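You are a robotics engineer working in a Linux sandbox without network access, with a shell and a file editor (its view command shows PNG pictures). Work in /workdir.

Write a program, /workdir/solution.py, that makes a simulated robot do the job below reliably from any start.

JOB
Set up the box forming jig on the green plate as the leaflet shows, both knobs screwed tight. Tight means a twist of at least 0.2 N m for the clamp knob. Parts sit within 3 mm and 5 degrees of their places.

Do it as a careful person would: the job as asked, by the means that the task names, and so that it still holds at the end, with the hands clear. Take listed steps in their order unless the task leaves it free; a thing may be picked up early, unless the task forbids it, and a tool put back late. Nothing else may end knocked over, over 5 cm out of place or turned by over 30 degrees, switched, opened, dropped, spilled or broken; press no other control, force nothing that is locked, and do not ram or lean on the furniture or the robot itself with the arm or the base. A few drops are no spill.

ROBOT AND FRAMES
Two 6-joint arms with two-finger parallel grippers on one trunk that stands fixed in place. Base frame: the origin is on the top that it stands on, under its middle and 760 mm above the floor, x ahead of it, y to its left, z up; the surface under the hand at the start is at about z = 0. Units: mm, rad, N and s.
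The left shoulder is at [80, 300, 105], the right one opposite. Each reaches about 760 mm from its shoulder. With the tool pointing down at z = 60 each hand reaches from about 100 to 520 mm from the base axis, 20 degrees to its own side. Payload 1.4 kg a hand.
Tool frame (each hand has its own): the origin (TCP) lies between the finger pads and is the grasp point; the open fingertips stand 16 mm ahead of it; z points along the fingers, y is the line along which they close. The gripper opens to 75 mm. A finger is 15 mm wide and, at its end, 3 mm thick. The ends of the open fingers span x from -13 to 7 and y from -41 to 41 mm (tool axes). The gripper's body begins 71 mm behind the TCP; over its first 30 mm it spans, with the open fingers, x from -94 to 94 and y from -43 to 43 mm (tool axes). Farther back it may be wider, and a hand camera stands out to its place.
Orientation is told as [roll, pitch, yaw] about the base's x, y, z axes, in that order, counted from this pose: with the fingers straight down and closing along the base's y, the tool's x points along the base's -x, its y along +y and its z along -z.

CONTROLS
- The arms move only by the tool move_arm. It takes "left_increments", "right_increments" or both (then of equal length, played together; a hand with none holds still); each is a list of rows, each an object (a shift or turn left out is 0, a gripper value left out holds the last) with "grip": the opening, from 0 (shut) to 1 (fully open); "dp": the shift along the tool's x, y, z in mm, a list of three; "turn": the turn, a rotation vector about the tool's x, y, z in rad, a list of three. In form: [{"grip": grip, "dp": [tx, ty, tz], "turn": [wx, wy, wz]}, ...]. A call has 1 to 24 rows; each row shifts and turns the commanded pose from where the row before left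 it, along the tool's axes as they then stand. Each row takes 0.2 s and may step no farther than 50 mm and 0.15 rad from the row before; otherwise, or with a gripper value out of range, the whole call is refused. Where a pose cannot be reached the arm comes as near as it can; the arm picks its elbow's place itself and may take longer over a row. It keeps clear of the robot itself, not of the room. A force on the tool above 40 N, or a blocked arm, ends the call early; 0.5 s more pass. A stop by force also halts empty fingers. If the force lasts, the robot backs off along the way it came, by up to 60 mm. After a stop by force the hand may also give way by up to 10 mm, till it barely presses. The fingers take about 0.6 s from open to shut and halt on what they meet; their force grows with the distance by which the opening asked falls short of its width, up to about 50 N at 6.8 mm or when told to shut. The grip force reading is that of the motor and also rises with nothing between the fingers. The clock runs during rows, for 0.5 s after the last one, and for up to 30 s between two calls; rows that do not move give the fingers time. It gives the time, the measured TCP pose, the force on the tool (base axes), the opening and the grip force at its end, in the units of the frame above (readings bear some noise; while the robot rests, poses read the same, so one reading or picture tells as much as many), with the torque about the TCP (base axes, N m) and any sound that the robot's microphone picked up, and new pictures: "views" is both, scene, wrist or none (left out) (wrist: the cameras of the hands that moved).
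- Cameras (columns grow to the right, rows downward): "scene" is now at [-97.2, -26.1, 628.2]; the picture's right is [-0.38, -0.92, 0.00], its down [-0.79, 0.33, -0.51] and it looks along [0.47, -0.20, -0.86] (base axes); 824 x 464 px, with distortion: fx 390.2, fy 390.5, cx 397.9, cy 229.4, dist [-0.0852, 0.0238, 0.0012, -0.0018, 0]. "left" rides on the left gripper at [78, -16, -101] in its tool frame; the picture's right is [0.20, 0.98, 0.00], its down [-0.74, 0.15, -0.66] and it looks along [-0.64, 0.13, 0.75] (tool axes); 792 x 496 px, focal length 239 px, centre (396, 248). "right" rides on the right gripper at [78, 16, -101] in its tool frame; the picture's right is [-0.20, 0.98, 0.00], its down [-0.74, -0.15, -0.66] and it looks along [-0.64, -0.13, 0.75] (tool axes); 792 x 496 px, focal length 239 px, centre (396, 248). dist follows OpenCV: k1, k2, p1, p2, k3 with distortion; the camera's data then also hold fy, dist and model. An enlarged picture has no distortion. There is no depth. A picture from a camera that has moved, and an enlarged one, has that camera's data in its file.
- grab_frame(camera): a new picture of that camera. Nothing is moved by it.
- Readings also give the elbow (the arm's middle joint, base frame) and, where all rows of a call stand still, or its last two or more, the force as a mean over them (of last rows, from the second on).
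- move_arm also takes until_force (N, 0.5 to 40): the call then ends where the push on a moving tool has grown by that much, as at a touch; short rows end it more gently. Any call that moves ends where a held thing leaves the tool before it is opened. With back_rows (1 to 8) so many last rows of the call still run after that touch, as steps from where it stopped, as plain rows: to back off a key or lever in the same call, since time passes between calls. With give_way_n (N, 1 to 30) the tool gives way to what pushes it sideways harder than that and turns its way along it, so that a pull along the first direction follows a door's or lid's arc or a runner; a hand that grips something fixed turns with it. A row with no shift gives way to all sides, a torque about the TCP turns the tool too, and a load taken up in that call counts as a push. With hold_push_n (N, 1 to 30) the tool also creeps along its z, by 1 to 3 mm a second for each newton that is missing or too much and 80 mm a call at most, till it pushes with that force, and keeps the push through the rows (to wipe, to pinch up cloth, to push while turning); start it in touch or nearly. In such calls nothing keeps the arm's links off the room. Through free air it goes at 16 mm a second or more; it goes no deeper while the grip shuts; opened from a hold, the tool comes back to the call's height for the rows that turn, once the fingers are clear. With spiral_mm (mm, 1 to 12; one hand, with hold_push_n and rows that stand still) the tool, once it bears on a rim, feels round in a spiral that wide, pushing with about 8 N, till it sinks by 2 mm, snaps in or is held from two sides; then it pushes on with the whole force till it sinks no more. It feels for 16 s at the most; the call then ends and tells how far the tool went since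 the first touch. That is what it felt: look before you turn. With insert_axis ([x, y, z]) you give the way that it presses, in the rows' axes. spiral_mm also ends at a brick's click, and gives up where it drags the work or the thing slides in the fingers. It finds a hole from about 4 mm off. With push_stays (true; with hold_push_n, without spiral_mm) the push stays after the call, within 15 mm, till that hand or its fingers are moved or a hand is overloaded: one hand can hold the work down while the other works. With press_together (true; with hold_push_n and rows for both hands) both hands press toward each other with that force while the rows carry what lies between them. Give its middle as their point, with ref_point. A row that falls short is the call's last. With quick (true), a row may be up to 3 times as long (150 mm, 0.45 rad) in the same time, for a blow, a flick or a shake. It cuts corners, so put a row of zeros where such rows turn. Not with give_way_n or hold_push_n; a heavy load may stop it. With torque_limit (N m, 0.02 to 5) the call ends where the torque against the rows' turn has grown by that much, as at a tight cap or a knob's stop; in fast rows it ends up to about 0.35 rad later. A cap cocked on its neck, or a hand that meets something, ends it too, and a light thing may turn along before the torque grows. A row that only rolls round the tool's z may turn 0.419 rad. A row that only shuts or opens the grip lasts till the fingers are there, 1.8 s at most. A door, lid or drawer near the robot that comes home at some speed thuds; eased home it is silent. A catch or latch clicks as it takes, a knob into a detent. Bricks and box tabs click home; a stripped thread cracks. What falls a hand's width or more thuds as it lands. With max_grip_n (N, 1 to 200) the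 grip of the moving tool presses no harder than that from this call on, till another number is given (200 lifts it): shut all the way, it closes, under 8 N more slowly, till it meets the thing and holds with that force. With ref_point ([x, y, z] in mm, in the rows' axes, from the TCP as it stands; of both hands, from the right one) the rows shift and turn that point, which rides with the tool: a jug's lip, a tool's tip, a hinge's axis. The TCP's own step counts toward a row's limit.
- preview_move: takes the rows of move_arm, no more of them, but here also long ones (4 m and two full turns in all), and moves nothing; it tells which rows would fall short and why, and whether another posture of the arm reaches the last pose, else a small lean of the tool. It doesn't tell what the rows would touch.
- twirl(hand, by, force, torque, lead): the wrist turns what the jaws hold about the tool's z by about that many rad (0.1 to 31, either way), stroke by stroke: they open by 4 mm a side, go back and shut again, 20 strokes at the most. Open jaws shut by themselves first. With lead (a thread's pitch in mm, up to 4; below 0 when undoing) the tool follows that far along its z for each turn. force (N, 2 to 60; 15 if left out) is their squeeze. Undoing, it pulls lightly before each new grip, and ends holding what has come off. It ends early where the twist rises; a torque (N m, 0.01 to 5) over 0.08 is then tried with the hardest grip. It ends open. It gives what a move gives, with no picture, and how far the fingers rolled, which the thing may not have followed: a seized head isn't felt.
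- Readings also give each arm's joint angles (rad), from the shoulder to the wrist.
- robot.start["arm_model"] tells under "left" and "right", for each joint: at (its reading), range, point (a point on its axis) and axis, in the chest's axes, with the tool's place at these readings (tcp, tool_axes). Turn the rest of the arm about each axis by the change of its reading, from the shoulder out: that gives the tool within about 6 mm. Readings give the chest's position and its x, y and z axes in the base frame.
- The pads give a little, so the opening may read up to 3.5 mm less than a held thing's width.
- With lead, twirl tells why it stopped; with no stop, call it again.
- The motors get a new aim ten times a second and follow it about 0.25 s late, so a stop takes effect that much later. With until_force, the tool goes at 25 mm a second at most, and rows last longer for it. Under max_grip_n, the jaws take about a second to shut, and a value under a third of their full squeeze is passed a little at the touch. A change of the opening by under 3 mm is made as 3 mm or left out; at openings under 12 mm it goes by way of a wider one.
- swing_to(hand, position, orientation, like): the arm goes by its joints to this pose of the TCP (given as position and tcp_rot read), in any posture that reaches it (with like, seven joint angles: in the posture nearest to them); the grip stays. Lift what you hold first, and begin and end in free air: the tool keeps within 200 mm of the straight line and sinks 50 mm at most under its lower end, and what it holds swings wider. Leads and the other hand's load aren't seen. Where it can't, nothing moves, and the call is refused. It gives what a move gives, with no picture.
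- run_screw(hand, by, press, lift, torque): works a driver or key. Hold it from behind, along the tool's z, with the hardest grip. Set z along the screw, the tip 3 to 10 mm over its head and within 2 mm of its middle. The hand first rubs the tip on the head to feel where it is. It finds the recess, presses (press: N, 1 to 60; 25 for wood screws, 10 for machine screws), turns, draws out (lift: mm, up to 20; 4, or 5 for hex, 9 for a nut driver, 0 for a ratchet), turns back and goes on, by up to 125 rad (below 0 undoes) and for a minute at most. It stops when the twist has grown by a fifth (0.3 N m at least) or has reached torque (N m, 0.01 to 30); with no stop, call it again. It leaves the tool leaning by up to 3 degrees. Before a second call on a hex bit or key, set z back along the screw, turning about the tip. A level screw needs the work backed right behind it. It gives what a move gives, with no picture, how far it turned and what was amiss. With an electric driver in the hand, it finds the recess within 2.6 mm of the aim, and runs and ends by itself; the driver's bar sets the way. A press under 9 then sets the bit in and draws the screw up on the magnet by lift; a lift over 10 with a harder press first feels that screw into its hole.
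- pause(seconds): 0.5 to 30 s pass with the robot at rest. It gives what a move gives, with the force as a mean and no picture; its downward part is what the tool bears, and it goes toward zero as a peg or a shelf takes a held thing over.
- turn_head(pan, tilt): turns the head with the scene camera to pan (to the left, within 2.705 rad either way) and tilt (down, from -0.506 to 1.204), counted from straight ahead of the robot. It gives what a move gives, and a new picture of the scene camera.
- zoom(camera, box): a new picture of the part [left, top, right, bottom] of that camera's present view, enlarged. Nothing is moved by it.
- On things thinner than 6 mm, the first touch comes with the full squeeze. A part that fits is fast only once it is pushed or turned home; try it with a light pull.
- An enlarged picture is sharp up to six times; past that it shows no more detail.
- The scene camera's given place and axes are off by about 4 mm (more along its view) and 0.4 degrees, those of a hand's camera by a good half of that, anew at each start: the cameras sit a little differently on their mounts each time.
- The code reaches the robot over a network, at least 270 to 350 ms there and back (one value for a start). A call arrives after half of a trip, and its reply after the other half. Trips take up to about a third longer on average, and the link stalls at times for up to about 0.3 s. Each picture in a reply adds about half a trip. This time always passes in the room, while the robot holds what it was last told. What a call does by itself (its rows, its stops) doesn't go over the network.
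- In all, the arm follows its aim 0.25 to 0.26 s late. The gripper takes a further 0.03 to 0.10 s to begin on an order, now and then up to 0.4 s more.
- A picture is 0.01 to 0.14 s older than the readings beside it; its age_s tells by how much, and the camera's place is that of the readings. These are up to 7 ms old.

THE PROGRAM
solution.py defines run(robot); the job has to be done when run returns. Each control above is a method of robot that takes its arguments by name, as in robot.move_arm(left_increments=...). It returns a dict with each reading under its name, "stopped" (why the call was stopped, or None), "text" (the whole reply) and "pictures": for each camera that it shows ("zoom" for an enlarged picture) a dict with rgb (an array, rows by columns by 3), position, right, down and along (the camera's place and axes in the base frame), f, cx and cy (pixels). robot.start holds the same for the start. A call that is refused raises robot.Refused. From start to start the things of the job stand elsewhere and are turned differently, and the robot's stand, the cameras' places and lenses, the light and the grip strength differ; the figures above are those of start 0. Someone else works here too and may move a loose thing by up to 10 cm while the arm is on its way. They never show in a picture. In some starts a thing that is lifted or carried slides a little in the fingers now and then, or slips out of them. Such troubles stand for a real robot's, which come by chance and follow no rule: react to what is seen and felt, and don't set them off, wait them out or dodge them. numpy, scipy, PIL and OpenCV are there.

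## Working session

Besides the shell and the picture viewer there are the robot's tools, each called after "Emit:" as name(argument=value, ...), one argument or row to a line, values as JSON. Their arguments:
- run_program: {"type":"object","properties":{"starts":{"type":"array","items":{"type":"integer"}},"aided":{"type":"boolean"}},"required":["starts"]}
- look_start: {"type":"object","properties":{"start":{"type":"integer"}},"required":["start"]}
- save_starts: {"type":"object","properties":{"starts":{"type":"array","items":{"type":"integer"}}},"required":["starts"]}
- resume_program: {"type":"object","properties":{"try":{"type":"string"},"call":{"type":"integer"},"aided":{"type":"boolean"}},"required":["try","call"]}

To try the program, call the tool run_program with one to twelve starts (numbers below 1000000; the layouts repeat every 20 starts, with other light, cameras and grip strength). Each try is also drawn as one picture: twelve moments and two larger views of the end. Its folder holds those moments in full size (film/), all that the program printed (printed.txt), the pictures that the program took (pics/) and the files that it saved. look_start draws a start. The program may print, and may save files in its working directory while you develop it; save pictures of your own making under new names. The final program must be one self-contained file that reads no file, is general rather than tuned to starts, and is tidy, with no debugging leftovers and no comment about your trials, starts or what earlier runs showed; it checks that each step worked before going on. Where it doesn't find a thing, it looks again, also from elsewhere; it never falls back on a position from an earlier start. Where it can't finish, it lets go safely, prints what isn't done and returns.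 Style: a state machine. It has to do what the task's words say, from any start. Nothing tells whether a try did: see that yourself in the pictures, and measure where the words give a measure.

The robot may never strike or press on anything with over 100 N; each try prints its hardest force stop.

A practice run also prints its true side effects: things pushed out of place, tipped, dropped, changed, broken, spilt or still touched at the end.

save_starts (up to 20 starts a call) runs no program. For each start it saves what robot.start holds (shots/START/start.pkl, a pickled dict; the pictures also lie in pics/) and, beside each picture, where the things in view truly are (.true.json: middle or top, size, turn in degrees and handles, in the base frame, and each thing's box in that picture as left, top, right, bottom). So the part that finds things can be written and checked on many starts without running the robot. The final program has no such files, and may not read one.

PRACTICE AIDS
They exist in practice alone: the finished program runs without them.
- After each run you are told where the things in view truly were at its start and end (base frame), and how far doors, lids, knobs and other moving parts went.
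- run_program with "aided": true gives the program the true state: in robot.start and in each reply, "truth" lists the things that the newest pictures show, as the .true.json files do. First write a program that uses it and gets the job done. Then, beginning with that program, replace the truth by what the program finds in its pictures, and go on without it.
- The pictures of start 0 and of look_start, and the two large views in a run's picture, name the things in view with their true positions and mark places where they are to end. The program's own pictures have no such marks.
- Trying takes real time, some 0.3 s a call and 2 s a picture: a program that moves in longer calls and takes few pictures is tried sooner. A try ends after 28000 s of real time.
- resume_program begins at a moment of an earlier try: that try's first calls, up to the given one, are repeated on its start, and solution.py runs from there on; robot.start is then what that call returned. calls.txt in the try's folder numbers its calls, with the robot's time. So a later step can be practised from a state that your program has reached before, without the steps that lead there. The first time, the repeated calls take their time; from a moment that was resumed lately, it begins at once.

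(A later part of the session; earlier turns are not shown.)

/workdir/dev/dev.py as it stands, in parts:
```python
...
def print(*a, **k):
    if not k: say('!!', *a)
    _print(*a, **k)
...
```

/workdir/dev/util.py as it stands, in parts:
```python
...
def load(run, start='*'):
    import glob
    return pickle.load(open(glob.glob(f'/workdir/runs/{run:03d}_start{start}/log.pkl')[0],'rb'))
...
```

```bash
cd /workdir; cat src/i_*.py
```

```text
# ---------------------------------------------------------------- the job

class Job:
    """The state machine. Each state is a method that does one step, checks it and names the next state."""
    SETBACKS, TWIST, PITCH = 40, 0.36, 1.0

    def __init__(self, robot):
        self.robot = robot
        self.arms = [Arm(robot, hand) for hand in HANDS]
        self.bench = Bench(robot, self.arms)
        self.state, self.plan, self.mapping = 'survey', None, np.eye(4)
        self.setbacks, self.head_view, self.searches, self.calibrated = 0, 0, 0, False

    def step(self):
        try:
            self.state = getattr(self, self.state)()
        except (Setback, self.robot.Refused) as trouble:
            print('Setback in state %s: %s' % (self.state, trouble))
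            self.setbacks += 1
            self.state = 'recover' if self.setbacks < self.SETBACKS else 'finish' if self.setbacks == self.SETBACKS else None

    def run(self):
        while self.state:
            self.step()
        undone = [slot.kind for slot in self.bench.slots if not slot.done]
        print('Not done: %s.' % ', '.join(undone) if undone else 'The jig is set up.')

    def make_way(self, arm=None):
        for other in self.arms:
            if other is not arm:
                other.park(self.bench.terrain())

    def look(self, arm, focus=None):
        view = self.bench.look(arm, focus)
        self.mapping = view.mapping
        return view

    def goal(self, height):
        """The hand's pose that holds its load this high above the target."""
        return self.mapping @ raised(self.plan.target, height) @ inverse(self.plan.arm.load.pose)

    def height(self):
        return self.plan.arm.pose[2, 3] - self.goal(0)[2, 3]

    def survey(self):
        self.make_way()
        self.head_view += 1
        self.bench.survey(self.head_view - 1)
        self.head_view = 0
        return 'choose' if self.calibrated else 'calibrate'

    def calibrate(self):
        """Each hand's camera sees the plate from two sides, which shows the errors of that arm."""
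        for arm in self.arms:
            self.make_way(arm)
            way = self.bench.plate.pose[:2, 3] - arm.chain.foot[:2]
            place, good = arm.chain.foot[:2] + min(length(way), 390) * unit(way), 0
            for turn in (0, -0.8, 0.4, -0.4):
                arm.travel(hand_down(*place, 95, math.atan2(way[1], way[0]) + turn * arm.outward), self.bench.terrain())
                good += self.look(arm).shows(self.bench.plate)
                if good == 2:
                    break
            else:
                raise Setback('the %s hand does not see the plate' % arm.name)
        self.calibrated = True
        return 'choose'

    def plan_for(self, part):
        """The next transfer of this part; where no slot is within easy reach, the plate's middle serves as a stage."""
        bench = self.bench
        others = Terrain([body for body in bench.loose if body is not part], floor=0)
        places = [(bench.plate.pose @ slot.frame, slot) for slot in bench.slots if slot.kind == part.kind and not slot.part]
        places = [place for place in places if others.gap(place[0], part.shape.points(), 3) > -3]
        source, terrain = bench.terrain(part, part), bench.terrain(part)
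        plan = first_transfer(part, places, self.arms, source, terrain) if places else None
        if not plan or plan.cost > 8:
            middle = part.shape.corners.mean(0)
            for rest, x, yaw in itertools.product(RESTS[part.kind], (0, -45, 45), np.arange(12) * 30 * DEG):
                frame = bench.plate.pose @ flat(x, 0, PLATE_TOP, yaw) @ flat(*-carry(rest, middle)[:2]) @ rest
                if terrain.gap(raised(frame, 2), part.shape.points(), 7) > 0:
                    places.append((frame, None))
            plan = first_transfer(part, places, self.arms, source, terrain) if places else None
        return plan if plan and plan.cost < np.inf else None

    def choose(self):
        open_slots = [slot for slot in self.bench.slots if not slot.done]
        if not open_slots:
            return 'inspect'
        kind = open_slots[0].kind
        if any(slot.part for slot in open_slots if slot.kind == kind):
            return 'tighten'
        parts = [part for part in self.bench.loose if part.kind == kind]
        plans = [plan for plan in map(self.plan_for, parts) if plan]
        if not plans:
            return 'search'
        self.plan = min(plans, key=lambda plan: plan.cost)
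        return 'approach'

    def search(self):
        """Looks for a missing part from the head's other poses, then with the hands' cameras."""
        bench = self.bench
        kind = next(slot.kind for slot in bench.slots if not slot.done)
        bench.loose = [part for part in bench.loose if part.kind != kind]
        self.searches += 1
        if self.searches > 6:
            return 'finish'
        self.make_way()
        for number in (1, 2):
            finder = bench.scene(number)
            bench.spot(finder, bench.ghosts)
            if any(self.plan_for(part) for part in bench.loose if part.kind == kind):
                return 'choose'
        bench.loose = [part for part in bench.loose if part.kind != kind]
        for arm, radius, bearing in itertools.product(self.arms, (330, 200), (-55, -10, 35)):
            bearing = (bearing + 11 * (self.searches % 3 - 1)) * DEG * arm.outward
            tool = flat(*arm.chain.foot, bearing) @ hand_down(radius, 0, 135)
            if arm.slack(tool) > arm.SLACK and bench.terrain().gap(tool, hand_points(arm.width), 12) > 6:
                self.make_way(arm)
                arm.travel(tool, bench.terrain())
                bench.spot_in(self.look(arm))
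                if any(self.plan_for(part) for part in bench.loose if part.kind == kind):
                    return 'choose'
        bench.ghosts = []
        return 'survey'

    def approach(self):
        """Goes over the part and looks whether it still lies as planned."""
        bench, part = self.bench, self.plan.part
        for _ in range(4):
            arm = self.plan.arm
            self.make_way(arm)
            arm.grip(self.plan.width + PLAY)
            arm.travel(raised(self.plan.hover(part.pose), 5), bench.terrain())
            view = self.look(arm, part)
            if not view.shows(part):
                bench.loose.remove(part)
                bench.ghosts.append(part.pose[:3, 3])
                bench.spot_in(view)
                if bench.missing(part.kind) or view.misses(bench.plate):
                    raise Setback('the %s is not where it was' % part.kind)
                return 'choose'
            if any(view.misses(body) for body in view.fit.bodies):
                raise Setback('something has been moved')
            for slot in bench.slots:
                if not slot.part and slot.holds(bench.plate, part):
                    bench.loose.remove(part)
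                    slot.part, slot.done = part, not slot.twist
                    return 'choose'
            part.doubt, width = spread(1.5, 1.5, 2, 3), self.plan.width
            self.plan = self.plan_for(part)
            if not self.plan:
                raise Setback('the %s cannot be gripped' % part.kind)
            gap = difference(self.plan.hover(part.pose), arm.pose)
            if self.plan.arm is arm and self.plan.width == width and length(gap[:2]) < 15 and length(gap[3:]) < 25 * DEG:
                return 'grip'
        raise Setback('no grasp of the %s holds good' % part.kind)

    def grip(self):
        plan, arm, part = self.plan, self.plan.arm, self.plan.part
        arm.settle(raised(self.mapping @ plan.hover(part.pose), -8), 1.2)
        if not self.look(arm, part).shows(part):
            raise Setback('the %s is not where it was' % part.kind)
        tool = self.mapping @ part.pose @ plan.grasp
        along = unit(UP - tool[:3, 1] * tool[2, 1])
        arm.shift(pose(None, along * 24) @ tool)
        arm.settle(tool, 1.0)
        arm.grip(0)
        if abs(arm.width - plan.width) > 4.5:
            raise Setback('the jaws have missed the %s' % part.kind)
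        self.bench.loose.remove(part)
        offset = difference(inverse(arm.pose) @ tool, np.eye(4)) * [1, 0, 1, 0, 1, 0]
        arm.load, plan.source = Load(part, nudged(np.eye(4), offset) @ inverse(plan.grasp), arm.width), part.pose
        arm.shift(raised(arm.pose, LIFT))
        return 'carry'

    def carry(self):
        plan = self.plan
        plan.arm.travel(self.goal((plan.slot.entry if plan.slot else 15) + 12), self.bench.terrain())
        return 'aim'

    def aim(self):
        """Lines the part up just above its place, by pictures that show both."""
        plan, arm = self.plan, self.plan.arm
        entry = plan.slot.entry if plan.slot else 10
        for _ in range(5):
            view = self.look(arm)
            if view.misses(self.bench.plate) and plan.slot:
                raise Setback('the plate has been moved')
            if view.grasp_support < 0.4:
                raise Setback('the %s does not lie in the hand as it should' % plan.part.kind)
            gap = difference(self.goal(entry + 4), arm.pose)
            if length(gap[:2]) < 1.0 and abs(gap[2]) < 3 and length(gap[3:]) < 1.0 * DEG:
                break
            arm.settle(self.goal(entry + 4), 0.6)
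        return 'thread' if plan.slot and plan.slot.twist else 'insert'

    def retry(self):
        """Rises from a place that the part did not enter, to aim again a little to one side."""
        plan = self.plan
        plan.arm.nudge(10)
        plan.arm.settle(self.goal(plan.slot.entry + 6), 2.0)
        plan.tries += 1
        if plan.tries > 4:
            raise Setback('the %s does not go in' % plan.part.kind)
        return 'aim'

    def insert(self):
        plan, arm = self.plan, self.plan.arm
        entry = plan.slot.entry if plan.slot else 10
        for level in np.linspace(entry - 9, -3, math.ceil((entry - 6) / 11) + 1):
            arm.shift(self.goal(level), 4.0)
            if self.height() > max(level + 5.5, 1.5):
                arm.shift(self.goal(level), 4.0)
            if self.height() > max(level + 6, 3.0) and plan.slot:
                return 'retry'
        return 'release'

    def thread(self):
        """Presses the knob on its stud, turns it and tries by a light pull whether the thread has caught."""
        plan, arm = self.plan, self.plan.arm
        arm.shift(self.goal(plan.slot.entry - 8), 4.0)
        arm.shift(swivelled(arm.pose, -plan.slot.twist))
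        pressed = self.height()
        arm.nudge(19)
        if self.height() > pressed + 2.5:
            arm.nudge(5)
            arm.shift(swivelled(arm.pose, plan.slot.twist))
            return 'retry'
        arm.nudge(-10)
        plan.target = swivelled(raised(plan.target, plan.slot.entry - 1), -plan.slot.twist)
        return 'release'

    def release(self):
        plan, arm, part, bench = self.plan, self.plan.arm, self.plan.part, self.bench
        part.pose, part.doubt = plan.target, spread(2, 3, 3, 12 if part.kind == 'knob' else 3)
        bench.loose.append(part)
        arm.load = None
        arm.grip(arm.width + PLAY)
        arm.shift(raised(arm.pose, lift_for(part.shape, part.pose, arm.pose)))
        if not self.look(arm, part).shows(part):
            raise Setback('the %s is not where it was put' % part.kind)
        if plan.slot and plan.slot.holds(bench.plate, part):
            bench.loose.remove(part)
            plan.slot.part, plan.slot.done = part, not plan.slot.twist
            bench.ghosts = []
        elif plan.slot:
            raise Setback('the %s does not sit in its place' % part.kind)
        return 'choose'

    def tighten(self):
        """Runs a knob down its thread stroke by stroke, and twists it tight."""
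        bench = self.bench
        slot = next(slot for slot in bench.slots if slot.part and not slot.done)
        knob, seat, reach = slot.part, (bench.plate.pose @ slot.frame)[:3, 3], PINCHES['knob'][0][0][2] + 7.0
        arm, yaw, span = widest_stroke(self.arms, seat + UP * reach, bench.terrain(knob))
        self.make_way(arm)
        arm.grip(42)
        arm.travel(hand_down(*seat + UP * (reach + LIFT), yaw), bench.terrain())
        height, friction, stopped = knob.pose[2, 3] - seat[2], [0.05], False
        for stroke in range(30):
            if stroke % 4 == 0 or stopped:
                knob.pose, knob.doubt = flat(*seat + UP * height, yaw_of(knob.pose)), spread(0.5, 1.5, 0.5, 14)
                view = self.look(arm, knob)
                if view.misses(bench.plate) or view.misses(knob):
                    raise Setback('the knob is not on its stud')
                height = max(0, knob.pose[2, 3] - seat[2])
            start = self.mapping @ hand_down(*seat + UP * (reach + height), yaw)
            arm.settle(start, 1.2)
            arm.grip(0)
            if abs(arm.width - 26) > 3:
                raise Setback('the jaws have missed the knob')
            if stopped and self.twist(arm, np.median(friction)):
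                arm.grip(42)
                arm.shift(raised(arm.pose, LIFT))
                knob.pose = flat(*seat, yaw_of(knob.pose))
                slot.done = True
                return 'choose'
            sink = min(height, self.PITCH * span / (2 * math.pi))
            stopped = arm.shift(raised(swivelled(start, -span), -sink), torque_limit=0.25)
            if not stopped:
                friction.append(abs(arm.torque))
                height -= sink
            arm.grip(42)
            arm.shift(start)
        raise Setback('the knob does not get tight')

    def twist(self, arm, friction):
        """Turns on in small steps and tells whether the twist has grown enough beyond the joints' friction."""
        twists = []
        for _ in range(18):
            arm.play([{'turn': [0, 0, 0.06]}, {}, {}])
            twists.append(arm.torque - friction)
            if len(twists) > 1 and min(twists[-2:]) > self.TWIST:
                break
        arm.play([{'turn': [0, 0, -0.12]}])
        self.twists = twists
        return sorted(twists)[-2] > 0.27

    def recover(self):
        """Puts down what a hand still holds, opens the jaws, rises, and begins anew from a look at everything."""
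        for arm in self.arms:
            if arm.load and self.plan.slot:
                self.plan.target, self.plan.slot = self.plan.source, None
                arm.shift(raised(arm.pose, 15))
                return 'carry'
            if not arm.parked:
                self.let_go(arm)
        return 'survey'

    def let_go(self, arm):
        if arm.load:
            drop = self.bench.terrain().gap(arm.pose, carry(arm.load.pose, arm.load.shape.points()), 2)
            arm.load = None
            arm.shift(raised(arm.pose, -drop), 8.0)
        arm.grip(min(arm.width + PLAY, arm.OPEN))
        arm.play(arm.rows([arm.upward(arm.pose, max(arm.pose[2, 3], min(arm.pose[2, 3] + 50, 135)))], 20.0))

    def inspect(self):
        """With the hands clear, looks whether every part still sits in its place."""
        self.make_way()
        self.bench.survey(0)
        return 'finish' if all(slot.done for slot in self.bench.slots) else 'choose'

    def finish(self):
        for arm in self.arms:
            if not arm.parked:
                self.let_go(arm)
        self.make_way()


def run(robot):
    Job(robot).run()
```

```bash
cd /workdir; grep -n -B6 -A1 '!!' runs/016_start1/log.txt | cut -c1-260; grep twists runs/016_start1/log.txt
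```

```text
107-#159 t=295 approach
108-  v164 0.5s plate 0.69/408 C [ 0.  -0.6 -0.3  0.1  0.  -0.2] focus 0.60/48 at [ 224.  -148.5   43.8] tilt 85.6 
109-  v168 0.5s plate 0.73/306 C [-0.5  0.1 -0.3  0.   0.   0.2] focus 0.52/75 at [ 220.5 -148.9   41.5] tilt 85.4 
110-  = fence right cost 25.8 w 24 steep 43 from [ 220.5 -148.9   41.5] to [285.5 -90.1  66. ] STAGE 2.6s
111-#168 t=324 grip
112-  v170 0.5s plate 0.70/283 C [ 0.   0.2 -0.4 -0.   0.   0.1] focus 0.53/75 at [ 218.7 -148.5   42.1] tilt 83.6 
113:!! Setback in state grip: the jaws have missed the fence
114-#173 t=332 recover
--
200-  v424 0.6s plate 0.82/270 C [ 1.2 -1.3 -0.2 -0.1  0.2 -0.2] held 0.61/54 slip [-1.6 -0.3  1.9  0.   0.1 -0.4] off [-2.   1.7  9.8  2.6  2.8  0.1] 
201-  v428 0.7s plate 0.83/249 C [ 0.5  0.1  0.5 -0.1  0.1 -0. ] held 0.58/54 slip [-1.6 -0.3  1.9  0.1  0.1 -0.2] off [ 0.8 -1.3  9.1  0.1  0.1 -0.3] 
202-#430 t=848 thread
203-  height 0.2 [1.8, 1.5, 0.7]
204-#434 t=856 release
205-  v438 0.6s plate 0.83/242 C [ 0.7 -1.   0.4  0.1  0.  -0.1] focus 0.69/140 at [354.1 -56.8  39.3] tilt 4.7 seat [-1.2 -1.2  1.8 -2.3  4.1  1.5] 
206:!! Setback in state release: the knob does not sit in its place
207-#438 t=859 recover
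--
230-  v521 0.7s plate 0.78/270 C [-2.1  2.9  2.8  0.  -0.2  1.1] held 0.61/57 slip [ 1.1 -0.   7.3 -0.   0.2 -4.2] off [-0.4  0.1  8.7  1.5  3.3  2.5] 
231-  v527 0.8s plate 0.78/260 C [-2.8  2.8  4.4  0.  -0.9  0.9] held 0.57/59 slip [ 2.   0.3  6.3 -0.2 -0.  -4.2] off [ 0.2 -1.1 10.5  0.2  1.   0.2] 
232-  v535 0.7s plate 0.78/254 C [-2.6  2.7  3.8  0.  -0.7  0.9] held 0.63/57 slip [-1.2 -0.2  9.2 -0.1  4.1 -4.3] off [-0.1  0.5  7.9 -3.3 -3.2  0. ] 
233-  v543 0.8s plate 0.75/282 C [-2.9  2.   5.6  0.  -1.2  0.6] held 0.67/58 slip [-1.8 -0.1 10.2  0.1  8.5 -5.7] off [-0.9  1.   7.7 -3.  -2.4  1.7] 
234-#549 t=1001 thread
235-   #554 move_arm {'stopped': 'stopped in row 5 (right hand): the held thing left the tool; the commanded pose is now the measured one', 'stopped in row 5 (right hand)': 'the held thing left the tool; the commanded pos
236:!! Setback in state thread: the part has left the right hand
237-#554 t=1010 recover
--
252-  v638 0.7s plate 0.79/257 C [-2.8  2.4 -1.1 -0.   0.1  0.4] focus 0.60/140 at [358.1 -59.7  32.5] tilt 0.0 
253-  twists [11. 23. 28. 34. 41. 30. 32. 41. 45.]
254-#651 t=1257 choose
255-== former right cost 0.3 w 20 steep 0 from [ 358.9 -365.4    6.9] to [287.1 -57.7   8. ] slot 0.2s
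256-#651 t=1257 approach
257-  v654 0.3s plate 0.00/0 C [-1.1  0.1 -0.3  0.   0.1 -0.1] focus 0.81/139 at [ 353.6 -366.3    6.4] tilt 2.3 LOW stick:0.17/99
258:!! Setback in state approach: something has been moved
259-#654 t=1263 recover
--
261-  s661 3.1s plate [284.9 -56.7   0. ] -91.1 | former [ 356. -364.    7.] t0 q0.74 | stick [ 241. -387.    6.] t28 q0.45 
262-  seated 0.83/298 0.78/151 0.78/139 0.76/69 0.78/139 0.83/112 0.83/132 0.54/68 0.69/74
263-#661 t=1272 choose
264-== former right cost 0.6 w 20 steep 0 from [ 356.1 -364.3    6.6] to [284.9 -56.7   8. ] slot 0.2s
265-#661 t=1272 approach
266-  v664 0.3s plate 0.00/0 C [-0.6  0.4 -0.4  0.1  0.  -0.1] focus 0.80/137 at [ 353.1 -366.3    6.3] tilt 2.4 LOW stick:0.16/100
267:!! Setback in state approach: something has been moved
268-#664 t=1284 recover
--
270-  s671 2.3s plate [284.1 -56.3  -0. ] -91.1 | former [ 355. -364.    6.] t1 q0.74 | stick [ 210. -353.    2.] t0 q0.47 
271-  seated 0.83/299 0.78/151 0.79/139 0.80/68 0.78/139 0.83/112 0.83/132 0.58/68 0.70/74
272-#671 t=1294 choose
273-== former right cost 0.6 w 20 steep 1 from [ 355.2 -363.8    6.2] to [284.1 -56.3   8. ] slot 0.2s
274-#671 t=1294 approach
275-  v674 0.4s plate 0.00/0 C [-0.4 -0.2 -0.  -0.   0.1 -0. ] focus 0.80/142 at [ 353.4 -365.4    6.1] tilt 2.3 LOW stick:0.17/95
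276:!! Setback in state approach: something has been moved
277-#674 t=1305 recover
--
279-  s681 2.2s plate [283.6 -56.1  -0. ] -91.1 | former [ 355. -364.    6.] t1 q0.74 | stick [ 209. -353.    3.] t0 q0.45 
280-  seated 0.84/299 0.78/151 0.79/139 0.80/68 0.78/139 0.83/112 0.83/132 0.58/68 0.69/74
281-#681 t=1314 choose
282-== former right cost 0.6 w 20 steep 1 from [ 354.5 -363.7    6.1] to [283.6 -56.1   8. ] slot 0.2s
283-#681 t=1314 approach
284-  v684 0.4s plate 0.00/0 C [-0.3 -0.4  0.1 -0.   0.  -0. ] focus 0.80/139 at [ 353.7 -365.1    6.8] tilt 2.1 LOW stick:0.18/93
285:!! Setback in state approach: something has been moved
286-#684 t=1325 recover
--
321-  v745 0.9s plate 0.58/210 C [ 1.1  0.5 -0.1 -0.   0.1 -0.2] focus 0.83/164 at [ 280.7 -180.6    9.1] tilt 0.0 seat [-0.1 -0.9  1.1  0.   0.   0. ] 
322-#745 t=1420 choose
323-#745 t=1420 inspect
324-  s751 0.2s plate [285.4 -55.2   0. ] -91.1 
325-  seated 0.51/134 0.78/129 0.76/130 0.79/65 0.79/134 0.81/109 0.82/116 0.60/68 0.69/74 0.71/145 0.75/78
326-#751 t=1431 finish
327:!! The jig is set up.
328-end t=1431 calls 751
  twists [16. 25. 30. 33. 36. 34. 47. 53.]
  twists [11. 23. 28. 34. 41. 30. 32. 41. 45.]
```

```bash
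cd /workdir; sed -n '1,6p;95,135p' runs/016_start1/log.txt | cut -c1-330; sed -n '190,252p' runs/016_start1/log.txt | cut -c1-300; ls runs/016_start1 | grep -v -E '^(ck|v[0-9])'
```

```text
#0 t=0 survey
  s6 6.2s plate [285.7 -56.9  -0. ] -90.5 | former [ 356. -363.    6.] t0 q0.74 | stick [ 210. -353.    2.] t0 q0.47 | block [187. 241.   6.] t1 q0.71 | block [191. 125.   8.] t1 q0.67 | block [293. 247.   5.] t1 q0.62 | block [285. 148.   5.] t0 q0.54 | fence [343. 183.   6.] t2 q0.69 | fence [ 517. -187.   25.] t84 q0.36 | kno
#6 t=11 calibrate
  v9 0.3s plate 0.78/524 C [ 0.  0.  0. -0.  0.  0.] 
  v11 0.3s plate 0.79/530 C [-0.5 -0.1  0.6 -0.1  0.1 -0.1] 
  v16 0.3s plate 0.73/610 C [ 0.  0.  0. -0.  0. -0.] 
== fence right cost 36.0 w 24 steep 36 from [ 492.  -108.9   25.4] to [274.2 -11.8  23. ] STAGE 0.7s
#141 t=254 approach
  v144 0.3s plate 0.00/0 C [ 0.   0.7  0.1  0.  -0.   0. ] focus 0.35/62 at [ 492.  -108.9   25.4] tilt 102.1 LOW fence:0.35/62
  s144 2.1s plate [285.7 -56.9  -0. ] -90.5 | fence [ 483. -120.   24.] t80 q0.21 
#144 t=262 choose
#144 t=262 search
  s151 3.5s plate [285.7 -56.9  -0. ] -90.5 | fence [ 610. -131.   64.] t81 q0.37 
  s156 0.2s plate [285.7 -56.9  -0. ] -90.5 
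  v159 0.4s plate 0.76/214 C [ 0.   0.3 -0.1  0.   0.1  0.2] 
  s159 2.1s plate [285.7 -56.9  -0. ] -90.5 | fence [ 216. -140.   48.] t90 q0.24 
#159 t=295 choose
== fence right cost 22.1 w 24 steep 46 from [ 216.1 -140.2   48.5] to [280.2  -1.6  66. ] STAGE 0.6s
#159 t=295 approach
  v164 0.5s plate 0.69/408 C [ 0.  -0.6 -0.3  0.1  0.  -0.2] focus 0.60/48 at [ 224.  -148.5   43.8] tilt 85.6 
  v168 0.5s plate 0.73/306 C [-0.5  0.1 -0.3  0.   0.   0.2] focus 0.52/75 at [ 220.5 -148.9   41.5] tilt 85.4 
  = fence right cost 25.8 w 24 steep 43 from [ 220.5 -148.9   41.5] to [285.5 -90.1  66. ] STAGE 2.6s
#168 t=324 grip
  v170 0.5s plate 0.70/283 C [ 0.   0.2 -0.4 -0.   0.   0.1] focus 0.53/75 at [ 218.7 -148.5   42.1] tilt 83.6 
!! Setback in state grip: the jaws have missed the fence
#173 t=332 recover
#175 t=335 survey
  s181 6.2s plate [285.5 -57.1   0. ] -90.5 | former [ 356. -364.    6.] t0 q0.74 | stick [ 239. -384.    7.] t26 q0.44 | fence [ 548. -123.   17.] t83 q0.33 | knob [ 208. -242.    7.] t0 q0.66 | knob [ 238. -291.    6.] t0 q0.65 
  seated 0.80/378 0.77/151 0.80/139 0.81/70 0.80/139 0.85/129
#181 t=345 choose
#181 t=345 search
  s186 3.7s plate [285.5 -57.1   0. ] -90.5 | fence [ 584. -128.   62.] t82 q0.43 
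  s191 0.2s plate [285.5 -57.1   0. ] -90.5 
  v194 0.3s plate 0.60/329 C [-0.1  0.1 -0.4 -0.  -0.   0.1] 
  s194 1.4s plate [285.5 -57.1   0. ] -90.5 | fence [ 333. -371.   22.] t93 q0.46 
  v196 0.2s plate 0.85/8 C [-0.1  0.3 -0.1  0.1  0.  -0. ] 
  v198 0.1s plate 0.00/0 C [ 0.  0.  0.  0. -0.  0.] 
  v200 0.4s plate 0.64/134 C [-0.6 -0.5 -0.1  0.   0.1  0. ] 
  v202 0.3s plate 0.75/99 C [ 0.2  0.5 -0.1  0.  -0.   0.3] 
  v204 0.1s plate 0.00/0 C [ 0.  0. -0.  0. -0.  0.] 
  v208 0.4s plate 0.76/432 C [ 0.3  0.  -0.2  0.  -0.1  0. ] 
  v210 0.3s plate 0.69/63 C [-0.  -0.4  0.4 -0.  -0.  -0. ] 
  v212 0.1s plate 0.00/0 C [ 0.  0. -0. -0.  0.  0.] 
  v214 0.4s plate 0.68/213 C [-0.8  0.4 -0.1 -0.2 -0.   0.2] 
  v216 0.4s plate 0.71/272 C [-0.1 -0.3 -0.1 -0.2 -0.  -0.1] LOW stick:0.29/53
  v218 0.1s plate 0.00/0 C [ 0.5 -0.   0.1  0.  -0.1 -0. ] LOW stick:0.15/90
#218 t=435 survey
#394 t=806 approach
  v398 0.6s plate 0.63/131 C [ 0.8 -0.6 -0.5 -0.2 -0.1 -0.1] focus 0.73/136 at [ 233.9 -290.4   10.3] tilt 0.0 
  = knob right cost 0.1 w 26 steep 0 from [ 233.9 -290.4   10.3] to [355.3 -55.6  32. ] slot 0.9s
#398 t=810 grip
  v401 0.7s plate 0.62/111 C [ 0.8 -0.3 -0.4 -0.2 -0.  -0.1] focus 0.72/134 at [ 233.7 -290.5   10.3] tilt 0.0 
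#405 t=820 carry
#406 t=824 aim
  v408 0.7s plate 0.81/293 C [ 1.2 -0.6  0.4 -0.1 -0.  -0.2] held 0.65/55 slip [-1.5 -0.3  1.3 -0.2  3.8 -0.2] off [ 2.4  1.  19.6 -2.5 -3.   0.1] 
  v416 0.7s plate 0.82/267 C [ 0.6 -0.4  0.2 -0.1  0.1 -0.1] held 0.62/54 slip [-1.4 -0.3  1.8 -0.   0.1 -0.5] off [-0.3  0.1 10.6  2.6  2.3  0.3] 
  v420 0.8s plate 0.83/252 C [ 0.5 -0.1  0.1 -0.1  0.1 -0.1] held 0.67/55 slip [-1.6 -0.4  1.2 -0.   4.  -0.5] off [ 0.7 -1.5 10.6 -3.  -2.6 -0.1] 
  v424 0.6s plate 0.82/270 C [ 1.2 -1.3 -0.2 -0.1  0.2 -0.2] held 0.61/54 slip [-1.6 -0.3  1.9  0.   0.1 -0.4] off [-2.   1.7  9.8  2.6  2.8  0.1] 
  v428 0.7s plate 0.83/249 C [ 0.5  0.1  0.5 -0.1  0.1 -0. ] held 0.58/54 slip [-1.6 -0.3  1.9  0.1  0.1 -0.2] off [ 0.8 -1.3  9.1  0.1  0.1 -0.3] 
#430 t=848 thread
  height 0.2 [1.8, 1.5, 0.7]
#434 t=856 release
  v438 0.6s plate 0.83/242 C [ 0.7 -1.   0.4  0.1  0.  -0.1] focus 0.69/140 at [354.1 -56.8  39.3] tilt 4.7 seat [-1.2 -1.2  1.8 -2.3  4.1  1.5] 
!! Setback in state release: the knob does not sit in its place
#438 t=859 recover
#440 t=863 survey
  s446 3.9s plate [284.2 -55.1  -0. ] -90.6 | former [ 355. -362.    5.] t1 q0.74 | stick [ 209. -351.    2.] t0 q0.43 | knob [360. -56.  33.] t0 q0.56 
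  seated 0.81/308 0.74/151 0.80/139 0.81/70 0.79/139 0.83/113 0.73/150 0.56/68
#446 t=872 choose
== knob right cost 0.8 w 26 steep 0 from [359.7 -56.1  32.7] to [355.2 -55.8  32. ] slot 0.2s
#446 t=872 approach
  v451 0.6s plate 0.83/251 C [ 1.3  0.2  1.4  0.1 -0.  -0.1] focus 0.66/132 at [355.5 -57.4  41. ] tilt 0.0 
  = knob right cost 0.5 w 26 steep 0 from [355.5 -57.4  41. ] to [355.2 -55.8  32. ] slot 0.9s
#451 t=890 grip
  v455 0.7s plate 0.83/265 C [ 0.4  0.   0.1 -0.1  0.1  0. ] focus 0.65/132 at [355.7 -57.9  41.4] tilt 0.0 
#460 t=902 carry
#461 t=903 aim
  v463 0.7s plate 0.81/254 C [-0.9 -0.3  3.9 -0.1 -0.4  0. ] held 0.61/57 slip [-1.  -0.4  4.2 -0.3  0.1 -1.6] off [-1.  -0.4  7.5 -0.5  1.7  1.5] 
  v471 0.7s plate 0.81/254 C [-0.6 -0.   4.9  0.  -0.9 -0.2] held 0.58/58 slip [ 1.3  0.1  2.2 -0.  -0.2 -0.4] off [ 0.2 -2.  10.1  0.2  1.  -1.5] 
  v479 0.8s plate 0.79/249 C [-1.   0.5  4.4  0.1 -0.8 -0.1] held 0.59/60 slip [ 1.7  0.2  1.9  0.1 -0.4  0.2] off [ 0.7 -2.3 11.  -0.2 -0.1 -0.6] 
  v487 0.7s plate 0.79/247 C [-1.   1.9  3.9  0.3 -0.7  0.1] held 0.58/62 slip [ 1.9  0.2  2.   0.  -0.4 -0.1] off [ 0.7 -2.4 11.1 -0.3 -0.1  0.1] 
  v495 0.7s plate 0.81/246 C [-1.4  2.8  3.4  0.5 -0.5  0.2] held 0.60/62 slip [ 2.1  0.3  2.1  0.  -0.5 -0.4] off [ 0.8 -2.5 10.9 -0.4 -0.2  0.2] 
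#499 t=942 thread
  height 18.4 [9.5, 3.9, -13.0]
#504 t=952 retry
#511 t=961 aim
  v513 0.7s plate 0.81/260 C [-1.1  5.9  0.7 -0.1  0.4  1.8] held 0.65/56 slip [-1.4  0.1  8.3  0.3  3.1 -2.5] off [ 0.2  0.8  6.6 -1.2 -3.4 -0.4] 
  v521 0.7s plate 0.78/270 C [-2.1  2.9  2.8  0.  -0.2  1.1] held 0.61/57 slip [ 1.1 -0.   7.3 -0.   0.2 -4.2] off [-0.4  0.1  8.7  1.5  3.3  2.5] 
  v527 0.8s plate 0.78/260 C [-2.8  2.8  4.4  0.  -0.9  0.9] held 0.57/59 slip [ 2.   0.3  6.3 -0.2 -0.  -4.2] off [ 0.2 -1.1 10.5  0.2  1.   0.2] 
  v535 0.7s plate 0.78/254 C [-2.6  2.7  3.8  0.  -0.7  0.9] held 0.63/57 slip [-1.2 -0.2  9.2 -0.1  4.1 -4.3] off [-0.1  0.5  7.9 -3.3 -3.2  0. ] 
  v543 0.8s plate 0.75/282 C [-2.9  2.   5.6  0.  -1.2  0.6] held 0.67/58 slip [-1.8 -0.1 10.2  0.1  8.5 -5.7] off [-0.9  1.   7.7 -3.  -2.4  1.7] 
#549 t=1001 thread
   #554 move_arm {'stopped': 'stopped in row 5 (right hand): the held thing left the tool; the commanded pose is now the measured one', 'stopped in row 5 (right hand)': 'the held thing left the tool; the commanded pos
!! Setback in state thread: the part has left the right hand
#554 t=1010 recover
#556 t=1012 survey
  s562 3.1s plate [287.1 -57.7   0. ] -91.7 | former [ 359. -365.    7.] t0 q0.74 | stick [ 239. -383.    7.] t23 q0.46 | knob [361. -59.  34.] t0 q0.57 
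  seated 0.67/310 0.75/151 0.78/139 0.78/77 0.78/139 0.82/113 0.76/150 0.57/68
#562 t=1021 choose
== knob right cost 1.1 w 26 steep 0 from [361.5 -59.2  34.3] to [358.  -59.9  32. ] slot 0.2s
#562 t=1021 approach
  v567 0.6s plate 0.76/255 C [-0.4  1.5  0.   0.2  0.5 -0.1] focus 0.68/134 at [358.3 -58.8  39.4] tilt 4.2 
#567 t=1038 choose
#567 t=1038 tighten
  v571 0.7s plate 0.75/298 C [-1.7  1.7 -1.2  0.3  0.1  0.1] focus 0.66/136 at [358.2 -59.8  38.9] tilt 0.0 
  v592 0.7s plate 0.78/257 C [-2.5  3.2 -1.5  0.1  0.1  0.4] focus 0.60/142 at [358.2 -59.7  36.6] tilt 0.0 
  v612 0.6s plate 0.79/254 C [-2.7  2.9 -1.   0.1  0.1  0.5] focus 0.58/140 at [358.2 -59.8  34.8] tilt 0.0 
  v632 0.7s plate 0.79/256 C [-3.2  2.8 -1.3  0.1  0.1  0.4] focus 0.61/142 at [358.1 -59.8  32.8] tilt 0.0 
   #634 move_arm {'stopped': 'stopped in row 21 (right hand): the torque grew by the amount asked; the commanded pose is now the measured one', 'stopped in row 21 (right hand)': 'the torque grew by the amount asked; t
  v638 0.7s plate 0.79/257 C [-2.8  2.4 -1.1 -0.   0.1  0.4] focus 0.60/140 at [358.1 -59.7  32.5] tilt 0.0 
calls.txt
film
film.png
log.txt
pics
printed.txt
s006.jpg
s138.jpg
s141.jpg
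s144.jpg
s151.jpg
s156.jpg
s159.jpg
s181.jpg
s186.jpg
s191.jpg
s194.jpg
s223.jpg
s228.jpg
s231.jpg
s446.jpg
s562.jpg
s661.jpg
s671.jpg
s681.jpg
s691.jpg
s751.jpg
solution.py
```

View /workdir/runs/016_start1/s006.jpg

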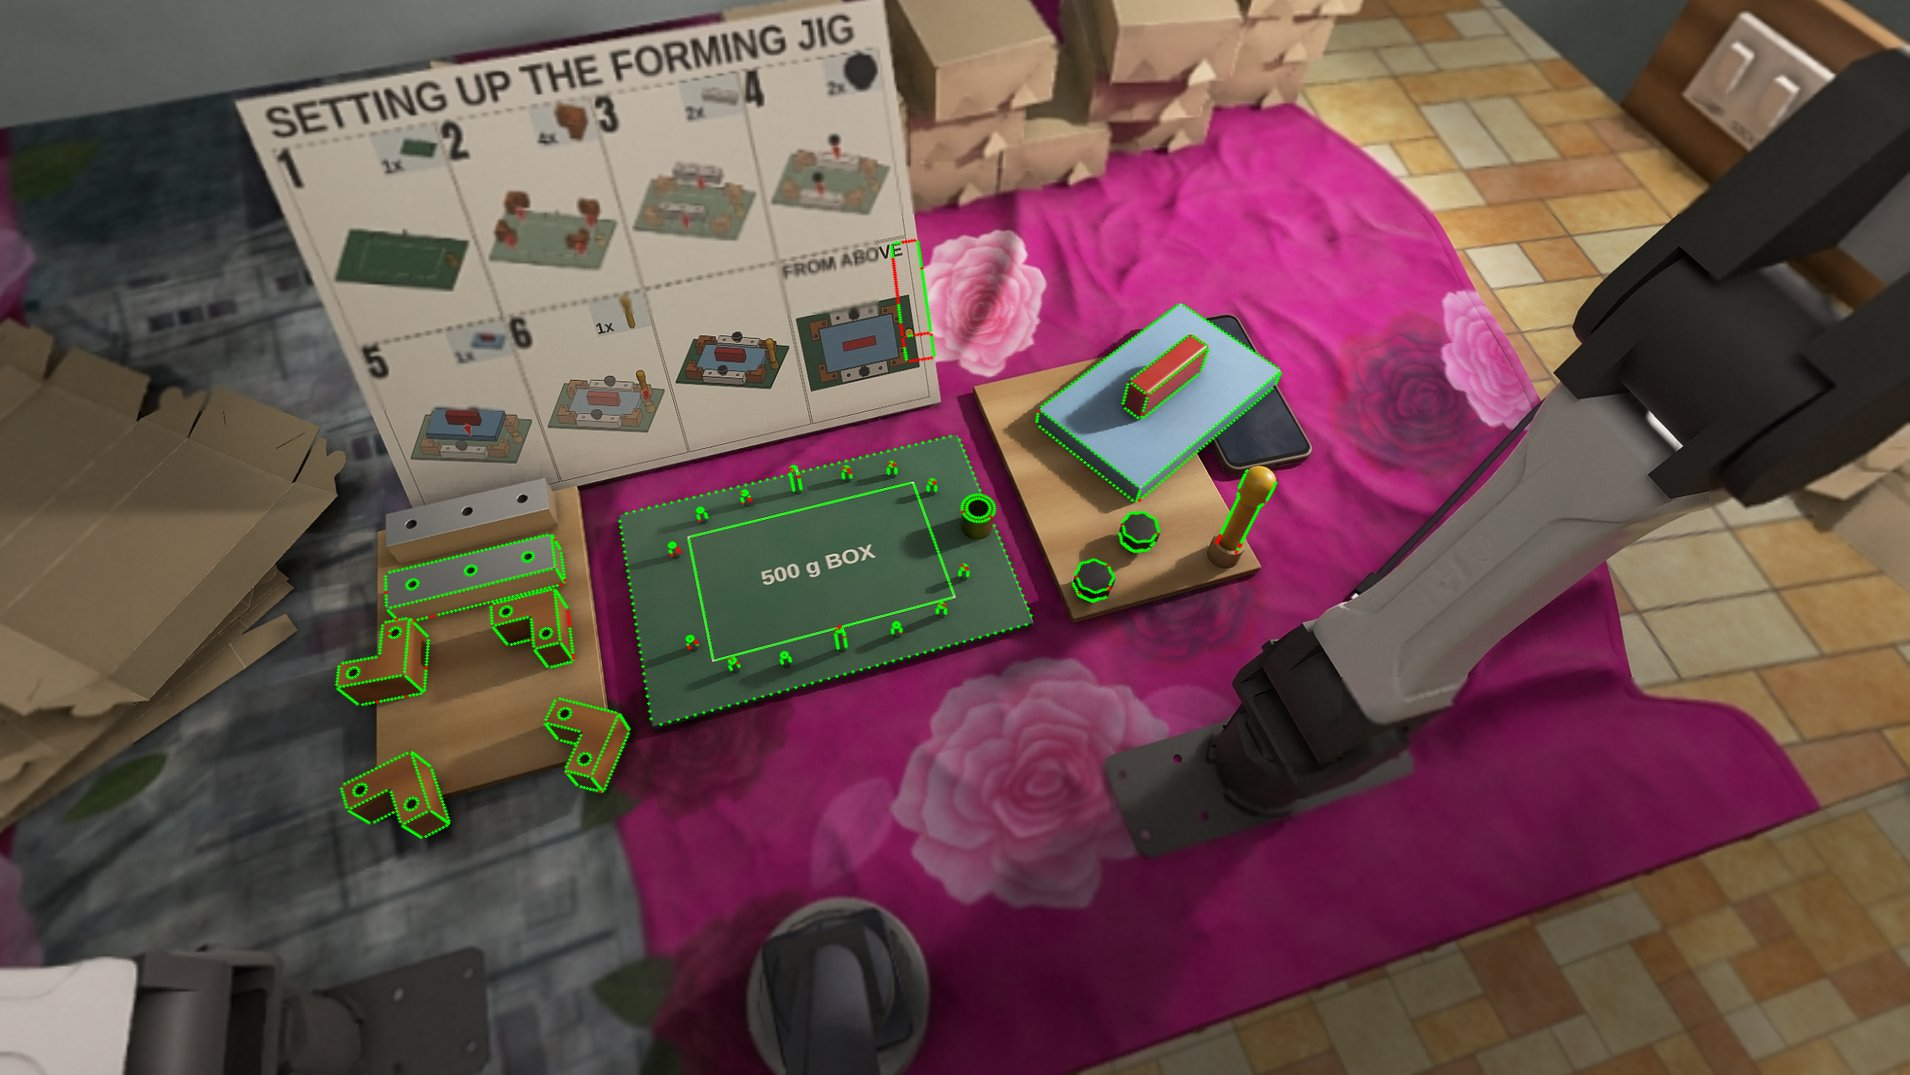

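```bash
cd /workdir; sed -n '135,160p' runs/016_start1/log.txt | cut -c1-330; python - <<'E'
import json,glob
for f in sorted(glob.glob('/workdir/shots/1/pics/*scene*.true.json')):
    for t in json.load(open(f)) if isinstance(json.load(open(f)),list) else json.load(open(f)).get('things',[]):
        print(str(t)[:220])
E
```

```text
#218 t=435 survey
  s223 6.3s plate [284.3 -54.9  -0. ] -90.6 | former [ 355. -361.    4.] t1 q0.74 | stick [ 209. -350.    2.] t0 q0.44 | fence [ 505. -117.   26.] t83 q0.41 | knob [ 207. -240.    7.] t0 q0.66 | knob [ 236. -289.    6.] t0 q0.65 
  seated 0.80/375 0.77/151 0.81/139 0.80/75 0.79/139 0.85/129
#223 t=441 choose
#223 t=441 search
  s228 3.5s plate [284.3 -54.9  -0. ] -90.6 | fence [ 515. -119.   62.] t82 q0.34 
#228 t=453 choose
== fence right cost 6.1 w 30 steep 52 from [ 515.1 -118.7   62.1] to [355.3 -55.6   8. ] slot 0.2s
#228 t=453 approach
  v231 0.5s plate 0.66/400 C [ 1.2 -1.1  0.6  0.  -0.1  0.2] focus 0.31/112 at [ 515.1 -118.7   62.1] tilt 81.5 LOW fence:0.31/112
  s231 1.0s plate [284.3 -54.9  -0. ] -90.6 | fence [392. 187.   6.] t1 q0.49 
#231 t=467 choose
== fence left cost 3.4 w 30 steep 14 from [392.4 186.8   6.1] to [355.3 -55.6   8. ] slot 0.2s
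#231 t=467 approach
  v236 0.4s plate 0.76/99 C [ 0.7 -0.3  0.1 -0.1 -0.1  0. ] focus 0.84/145 at [394.2 183.7   7.1] tilt 0.5 
  = fence left cost 3.0 w 30 steep 15 from [394.2 183.7   7.1] to [355.3 -55.6   8. ] slot 0.8s
#236 t=483 grip
  v238 0.4s plate 0.77/95 C [ 0.2 -0.7  0.3 -0.1 -0.1 -0. ] focus 0.85/145 at [394.2 183.5   7.1] tilt 0.5 
#244 t=494 carry
#245 t=497 aim
  v246 0.4s plate 0.66/206 C [ 2.  -0.6 -0.1 -0.1  0.1  0.1] held 0.84/112 slip [ 1.  -0.3 -0.3  0.1  0.  -0.1] off [-1.9  2.7 45.9  0.4 -0.3 -0.3] 
  v248 0.5s plate 0.80/195 C [ 1.9 -0.5  0.  -0.2  0.1  0.1] held 0.85/112 slip [ 0.9 -0.3 -0.4 -0.  -0.  -0.1] off [ 0.4 -0.1 34.3  0.2 -0.5 -0. ] 
#248 t=499 insert
  height -0.1 [1.5, -1.2, -0.2]
#252 t=507 release
  v255 0.4s plate 0.71/226 C [ 1.9 -0.3 -0.1 -0.2  0.   0.2] focus 0.85/137 at [356.  -56.    7.7] tilt 0.3 seat [ 0.7 -0.4 -0.3 -0.3  0.1 -0. ] 
{'name': 'jig plate', 'centre': [290.0, -55.0, 19.0], 'size': [274.0, 180.0, 38.0], 'yaw': -90.0, 'tilt': 0, 'foot_top_z': [0.0, 39.0], 'box': [326, 249, 497, 352]}
{'name': 'corner block', 'centre': [187.0, 241.0, 23.0], 'size': [44.0, 44.0, 30.0], 'yaw': -76.0, 'tilt': 0, 'foot_top_z': [8.0, 38.0], 'box': [203, 341, 240, 378]}
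{'name': 'corner block', 'centre': [194.0, 126.0, 23.0], 'size': [44.0, 44.0, 30.0], 'yaw': -121.0, 'tilt': 0, 'foot_top_z': [8.0, 38.0], 'box': [284, 331, 318, 375]}
{'name': 'corner block', 'centre': [293.0, 248.0, 23.0], 'size': [44.0, 44.0, 30.0], 'yaw': 175.0, 'tilt': 0, 'foot_top_z': [8.0, 38.0], 'box': [209, 286, 246, 319]}
{'name': 'corner block', 'centre': [286.0, 149.0, 23.0], 'size': [44.0, 44.0, 30.0], 'yaw': -90.0, 'tilt': 0, 'foot_top_z': [8.0, 38.0], 'box': [271, 285, 302, 317]}
{'name': 'side fence', 'centre': [344.0, 185.0, 20.0], 'size': [116.0, 30.0, 24.0], 'yaw': -90.0, 'tilt': 0, 'foot_top_z': [8.0, 32.0], 'box': [232, 262, 304, 288]}
{'name': 'side fence', 'centre': [397.0, 185.0, 20.0], 'size': [116.0, 30.0, 24.0], 'yaw': -90.0, 'tilt': 0, 'foot_top_z': [8.0, 32.0], 'box': [238, 238, 304, 264]}
{'name': 'former block', 'centre': [362.0, -360.0, 34.0], 'size': [178.0, 108.0, 50.0], 'yaw': 116.0, 'tilt': 0, 'foot_top_z': [8.0, 60.0], 'box': [510, 208, 609, 292]}
{'name': 'creasing stick', 'centre': [213.0, -347.0, 59.0], 'size': [21.0, 21.0, 102.0], 'yaw': -90.0, 'tilt': 0, 'foot_top_z': [8.0, 110.0], 'box': [584, 286, 604, 321]}
{'name': 'clamp knob', 'centre': [213.0, -241.0, 19.0], 'size': [28.0, 28.0, 21.0], 'yaw': -90.0, 'tilt': 0, 'foot_top_z': [8.0, 29.0], 'box': [516, 314, 536, 333]}
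{'name': 'clamp knob', 'centre': [242.0, -289.0, 19.0], 'size': [28.0, 28.0, 21.0], 'yaw': 123.0, 'tilt': 0, 'foot_top_z': [8.0, 29.0], 'box': [541, 296, 558, 314]}
{'name': 'front wall', 'centre': [392.0, 358.0, 20.0], 'handles': [[380.0, 344.0, 24.0]], 'moves': 'turns', 'axis': [-0.77, 0.64, 0.0], 'pivot': [408.0, 376.0, 15.0], 'now': 13.0, 'shut_open': [90.0, 0.0], 'box': [128, 2
{'name': 'far front hook tab', 'centre': [405.0, 350.0, 12.0], 'handles': [[413.0, 336.0, 12.0]], 'moves': 'turns', 'axis': [-0.77, -0.64, -0.02], 'pivot': [391.0, 362.0, 12.0], 'now': -0.0, 'shut_open': [90.0, 0.0], 'bo
{'name': 'far front hook tab', 'centre': [476.0, 292.0, 26.0], 'handles': [[487.0, 281.0, 32.0]], 'moves': 'turns', 'axis': [-0.63, -0.75, 0.21], 'pivot': [461.0, 299.0, 20.0], 'now': 20.0, 'shut_open': [90.0, 0.0], 'box
{'name': 'near lid corner tab', 'centre': [393.0, 349.0, 3.0], 'handles': [[403.0, 337.0, 3.0]], 'moves': 'turns', 'axis': [-0.8, -0.6, 0.0], 'pivot': [383.0, 364.0, 3.0], 'now': 0.0, 'shut_open': [90.0, 0.0], 'box': [17
{'name': 'near lid corner tab', 'centre': [384.0, 345.0, 2.0], 'handles': [[394.0, 334.0, 2.0]], 'moves': 'turns', 'axis': [-0.79, -0.62, 0.0], 'pivot': [373.0, 360.0, 2.0], 'now': 0.0, 'shut_open': [90.0, 0.0], 'box': [
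```

```bash
cd /workdir; ls -la --time-style=full-iso runs/016_start1/ck000* runs/016_start1/ck751* runs/016_start1/film.png; ls runs/016_start1/pics | head -20; ls runs/006_start20 runs/006_start20/pics runs/005_start23 runs/005_start23/pics| head -80; cat runs/016_start1/pics/004_zoom.json; cat dev/f1.py; du -sh runs; df -h /workdir | tail -1
```

```text
-rw-r--r-- 1 agent agent   18874 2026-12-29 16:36:18.159052598 +0000 runs/016_start1/ck000_survey.pkl
-rw-r--r-- 1 agent agent   25290 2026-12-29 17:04:23.187886653 +0000 runs/016_start1/ck751_finish.pkl
-rw-r--r-- 1 agent agent 1747794 1970-01-01 00:00:00.000000000 +0000 runs/016_start1/film.png
000_left.json
000_left.png
000_right.json
000_right.png
000_scene.json
000_scene.png
004_scene.json
004_scene.png
005_zoom.json
005_zoom.png
006_zoom.json
006_zoom.png
007_zoom.json
007_zoom.png
011_left.json
011_left.png
014_left.json
014_left.png
021_right.json
021_right.png
runs/005_start23:
calls.txt
film
film.png
log.pkl
pics
printed.txt
solution.py

runs/005_start23/pics:
000_left.json
000_left.png
000_right.json
000_right.png
000_scene.json
000_scene.png
004_scene.json
004_scene.png
005_zoom.json
005_zoom.png
006_zoom.json
006_zoom.png
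007_zoom.json
007_zoom.png
011_left.json
011_left.png
013_left.json
013_left.png
016_left.json
016_left.png
023_right.json
023_right.png
025_right.json
025_right.png
028_right.json
028_right.png

runs/006_start20:
calls.txt
film
film.png
log.pkl
pics
printed.txt
solution.py

runs/006_start20/pics:
000_left.json
000_left.png
000_right.json
000_right.png
000_scene.json
000_scene.png
004_scene.json
004_scene.png
005_zoom.json
005_zoom.png
006_zoom.json
006_zoom.png
007_zoom.json
007_zoom.png
011_left.json
011_left.png
014_left.json
014_left.png
016_left.json
016_left.png
023_right.json
023_right.png
025_right.json
025_right.png
028_right.json
028_right.png
from util import *
import time
globals().update(src())
np.set_printoptions(linewidth=200,suppress=True,precision=2)
KIND={'jig plate':'plate','corner block':'block','side fence':'fence','former block':'former','clamp knob':'knob','creasing stick':'stick','jig leaflet':'leaflet'}
PER={'plate':360,'block':360,'fence':180,'former':180,'knob':1e-3,'stick':1e-3,'leaflet':90}
def one(run,st,show=False):
    L=load(run,st); r=[r for n,k,r in L if n=='turn_head'][0]; z=[r['pictures']['zoom'] for n,k,r in L if n=='zoom'][:3]
    tr=r['truth']
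    t0=time.time(); pic=mosaic(r['pictures']['scene'],z); cam=Body(None,pic.told)
    F=Finder(pic,cam); out=[]
    class R: start=L[0][2]
    arms=[Arm(R,h) for h in HANDS]
    for a in arms: a.note(r); F.explain(a.body())
    F.explain(Body(stand_shape([a.chain.foot for a in arms]),np.eye(4)))
    for kind,n in(('plate',1),('leaflet',1),('former',1),('stick',1),('block',4),('fence',2),('knob',2)):
        t=time.time(); bs=F.find(kind,n)
        if kind=='plate':
            cam.doubt=spread(4,6,.4,.4); bs[0].doubt=spread(10,0.05,0.01,2); f=Fit([(pic,cam)],bs).solve(0); cam.doubt=None
        line=f'{st} {kind} {time.time()-t:.1f}s '
        for b in bs:
            c=carry(b.pose,(b.shape.corners.min(0)+b.shape.corners.max(0))/2); T=[t for t in tr if KIND.get(t['name'])==kind]
            if T:
                t=min(T,key=lambda t:length(c-t['centre'])); e=c-t['centre']
                line+=f"| q{b.quality:.2f} {e.round(0)} y{wrap(yaw_of(b.pose)/DEG-t['yaw'],PER[kind]):.0f} t{tilt_of(b.pose)/DEG:.0f}/{t['tilt']} "
            else: line+=f'| q{b.quality:.2f} {c.round()} {yaw_of(b.pose)/DEG:.0f}'
        rest=[b.quality for b in F.all if all(length(b.pose[:3,3]-c.pose[:3,3])>25 for c in bs)]
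        print(line,'next',np.round(max(rest,default=0),2)); out+=bs
    if show:
        f=Fit([(pic,cam)],out); f.sight_all()
        for s in f.sights: s.measure(6)
        im=draw(f)[0]; im[cv2.resize(F.colours[-1]-pic.colours()[-1],im.shape[1::-1])<-0.5]=(255,0,0); cv2.imwrite('/workdir/out/a.png',cv2.resize(im,None,fx=.75,fy=.75,interpolation=cv2.INTER_AREA))
if __name__=='__main__':
    for run,st in((5,23),(5,28),(6,24),(6,30),(6,33),(6,20),(6,37)): one(run,st,True)
874M	runs
/dev/vda        252G  2.4G   79G   3% /cat: runs/016_start1/pics/004_zoom.json: No such file or directory
```

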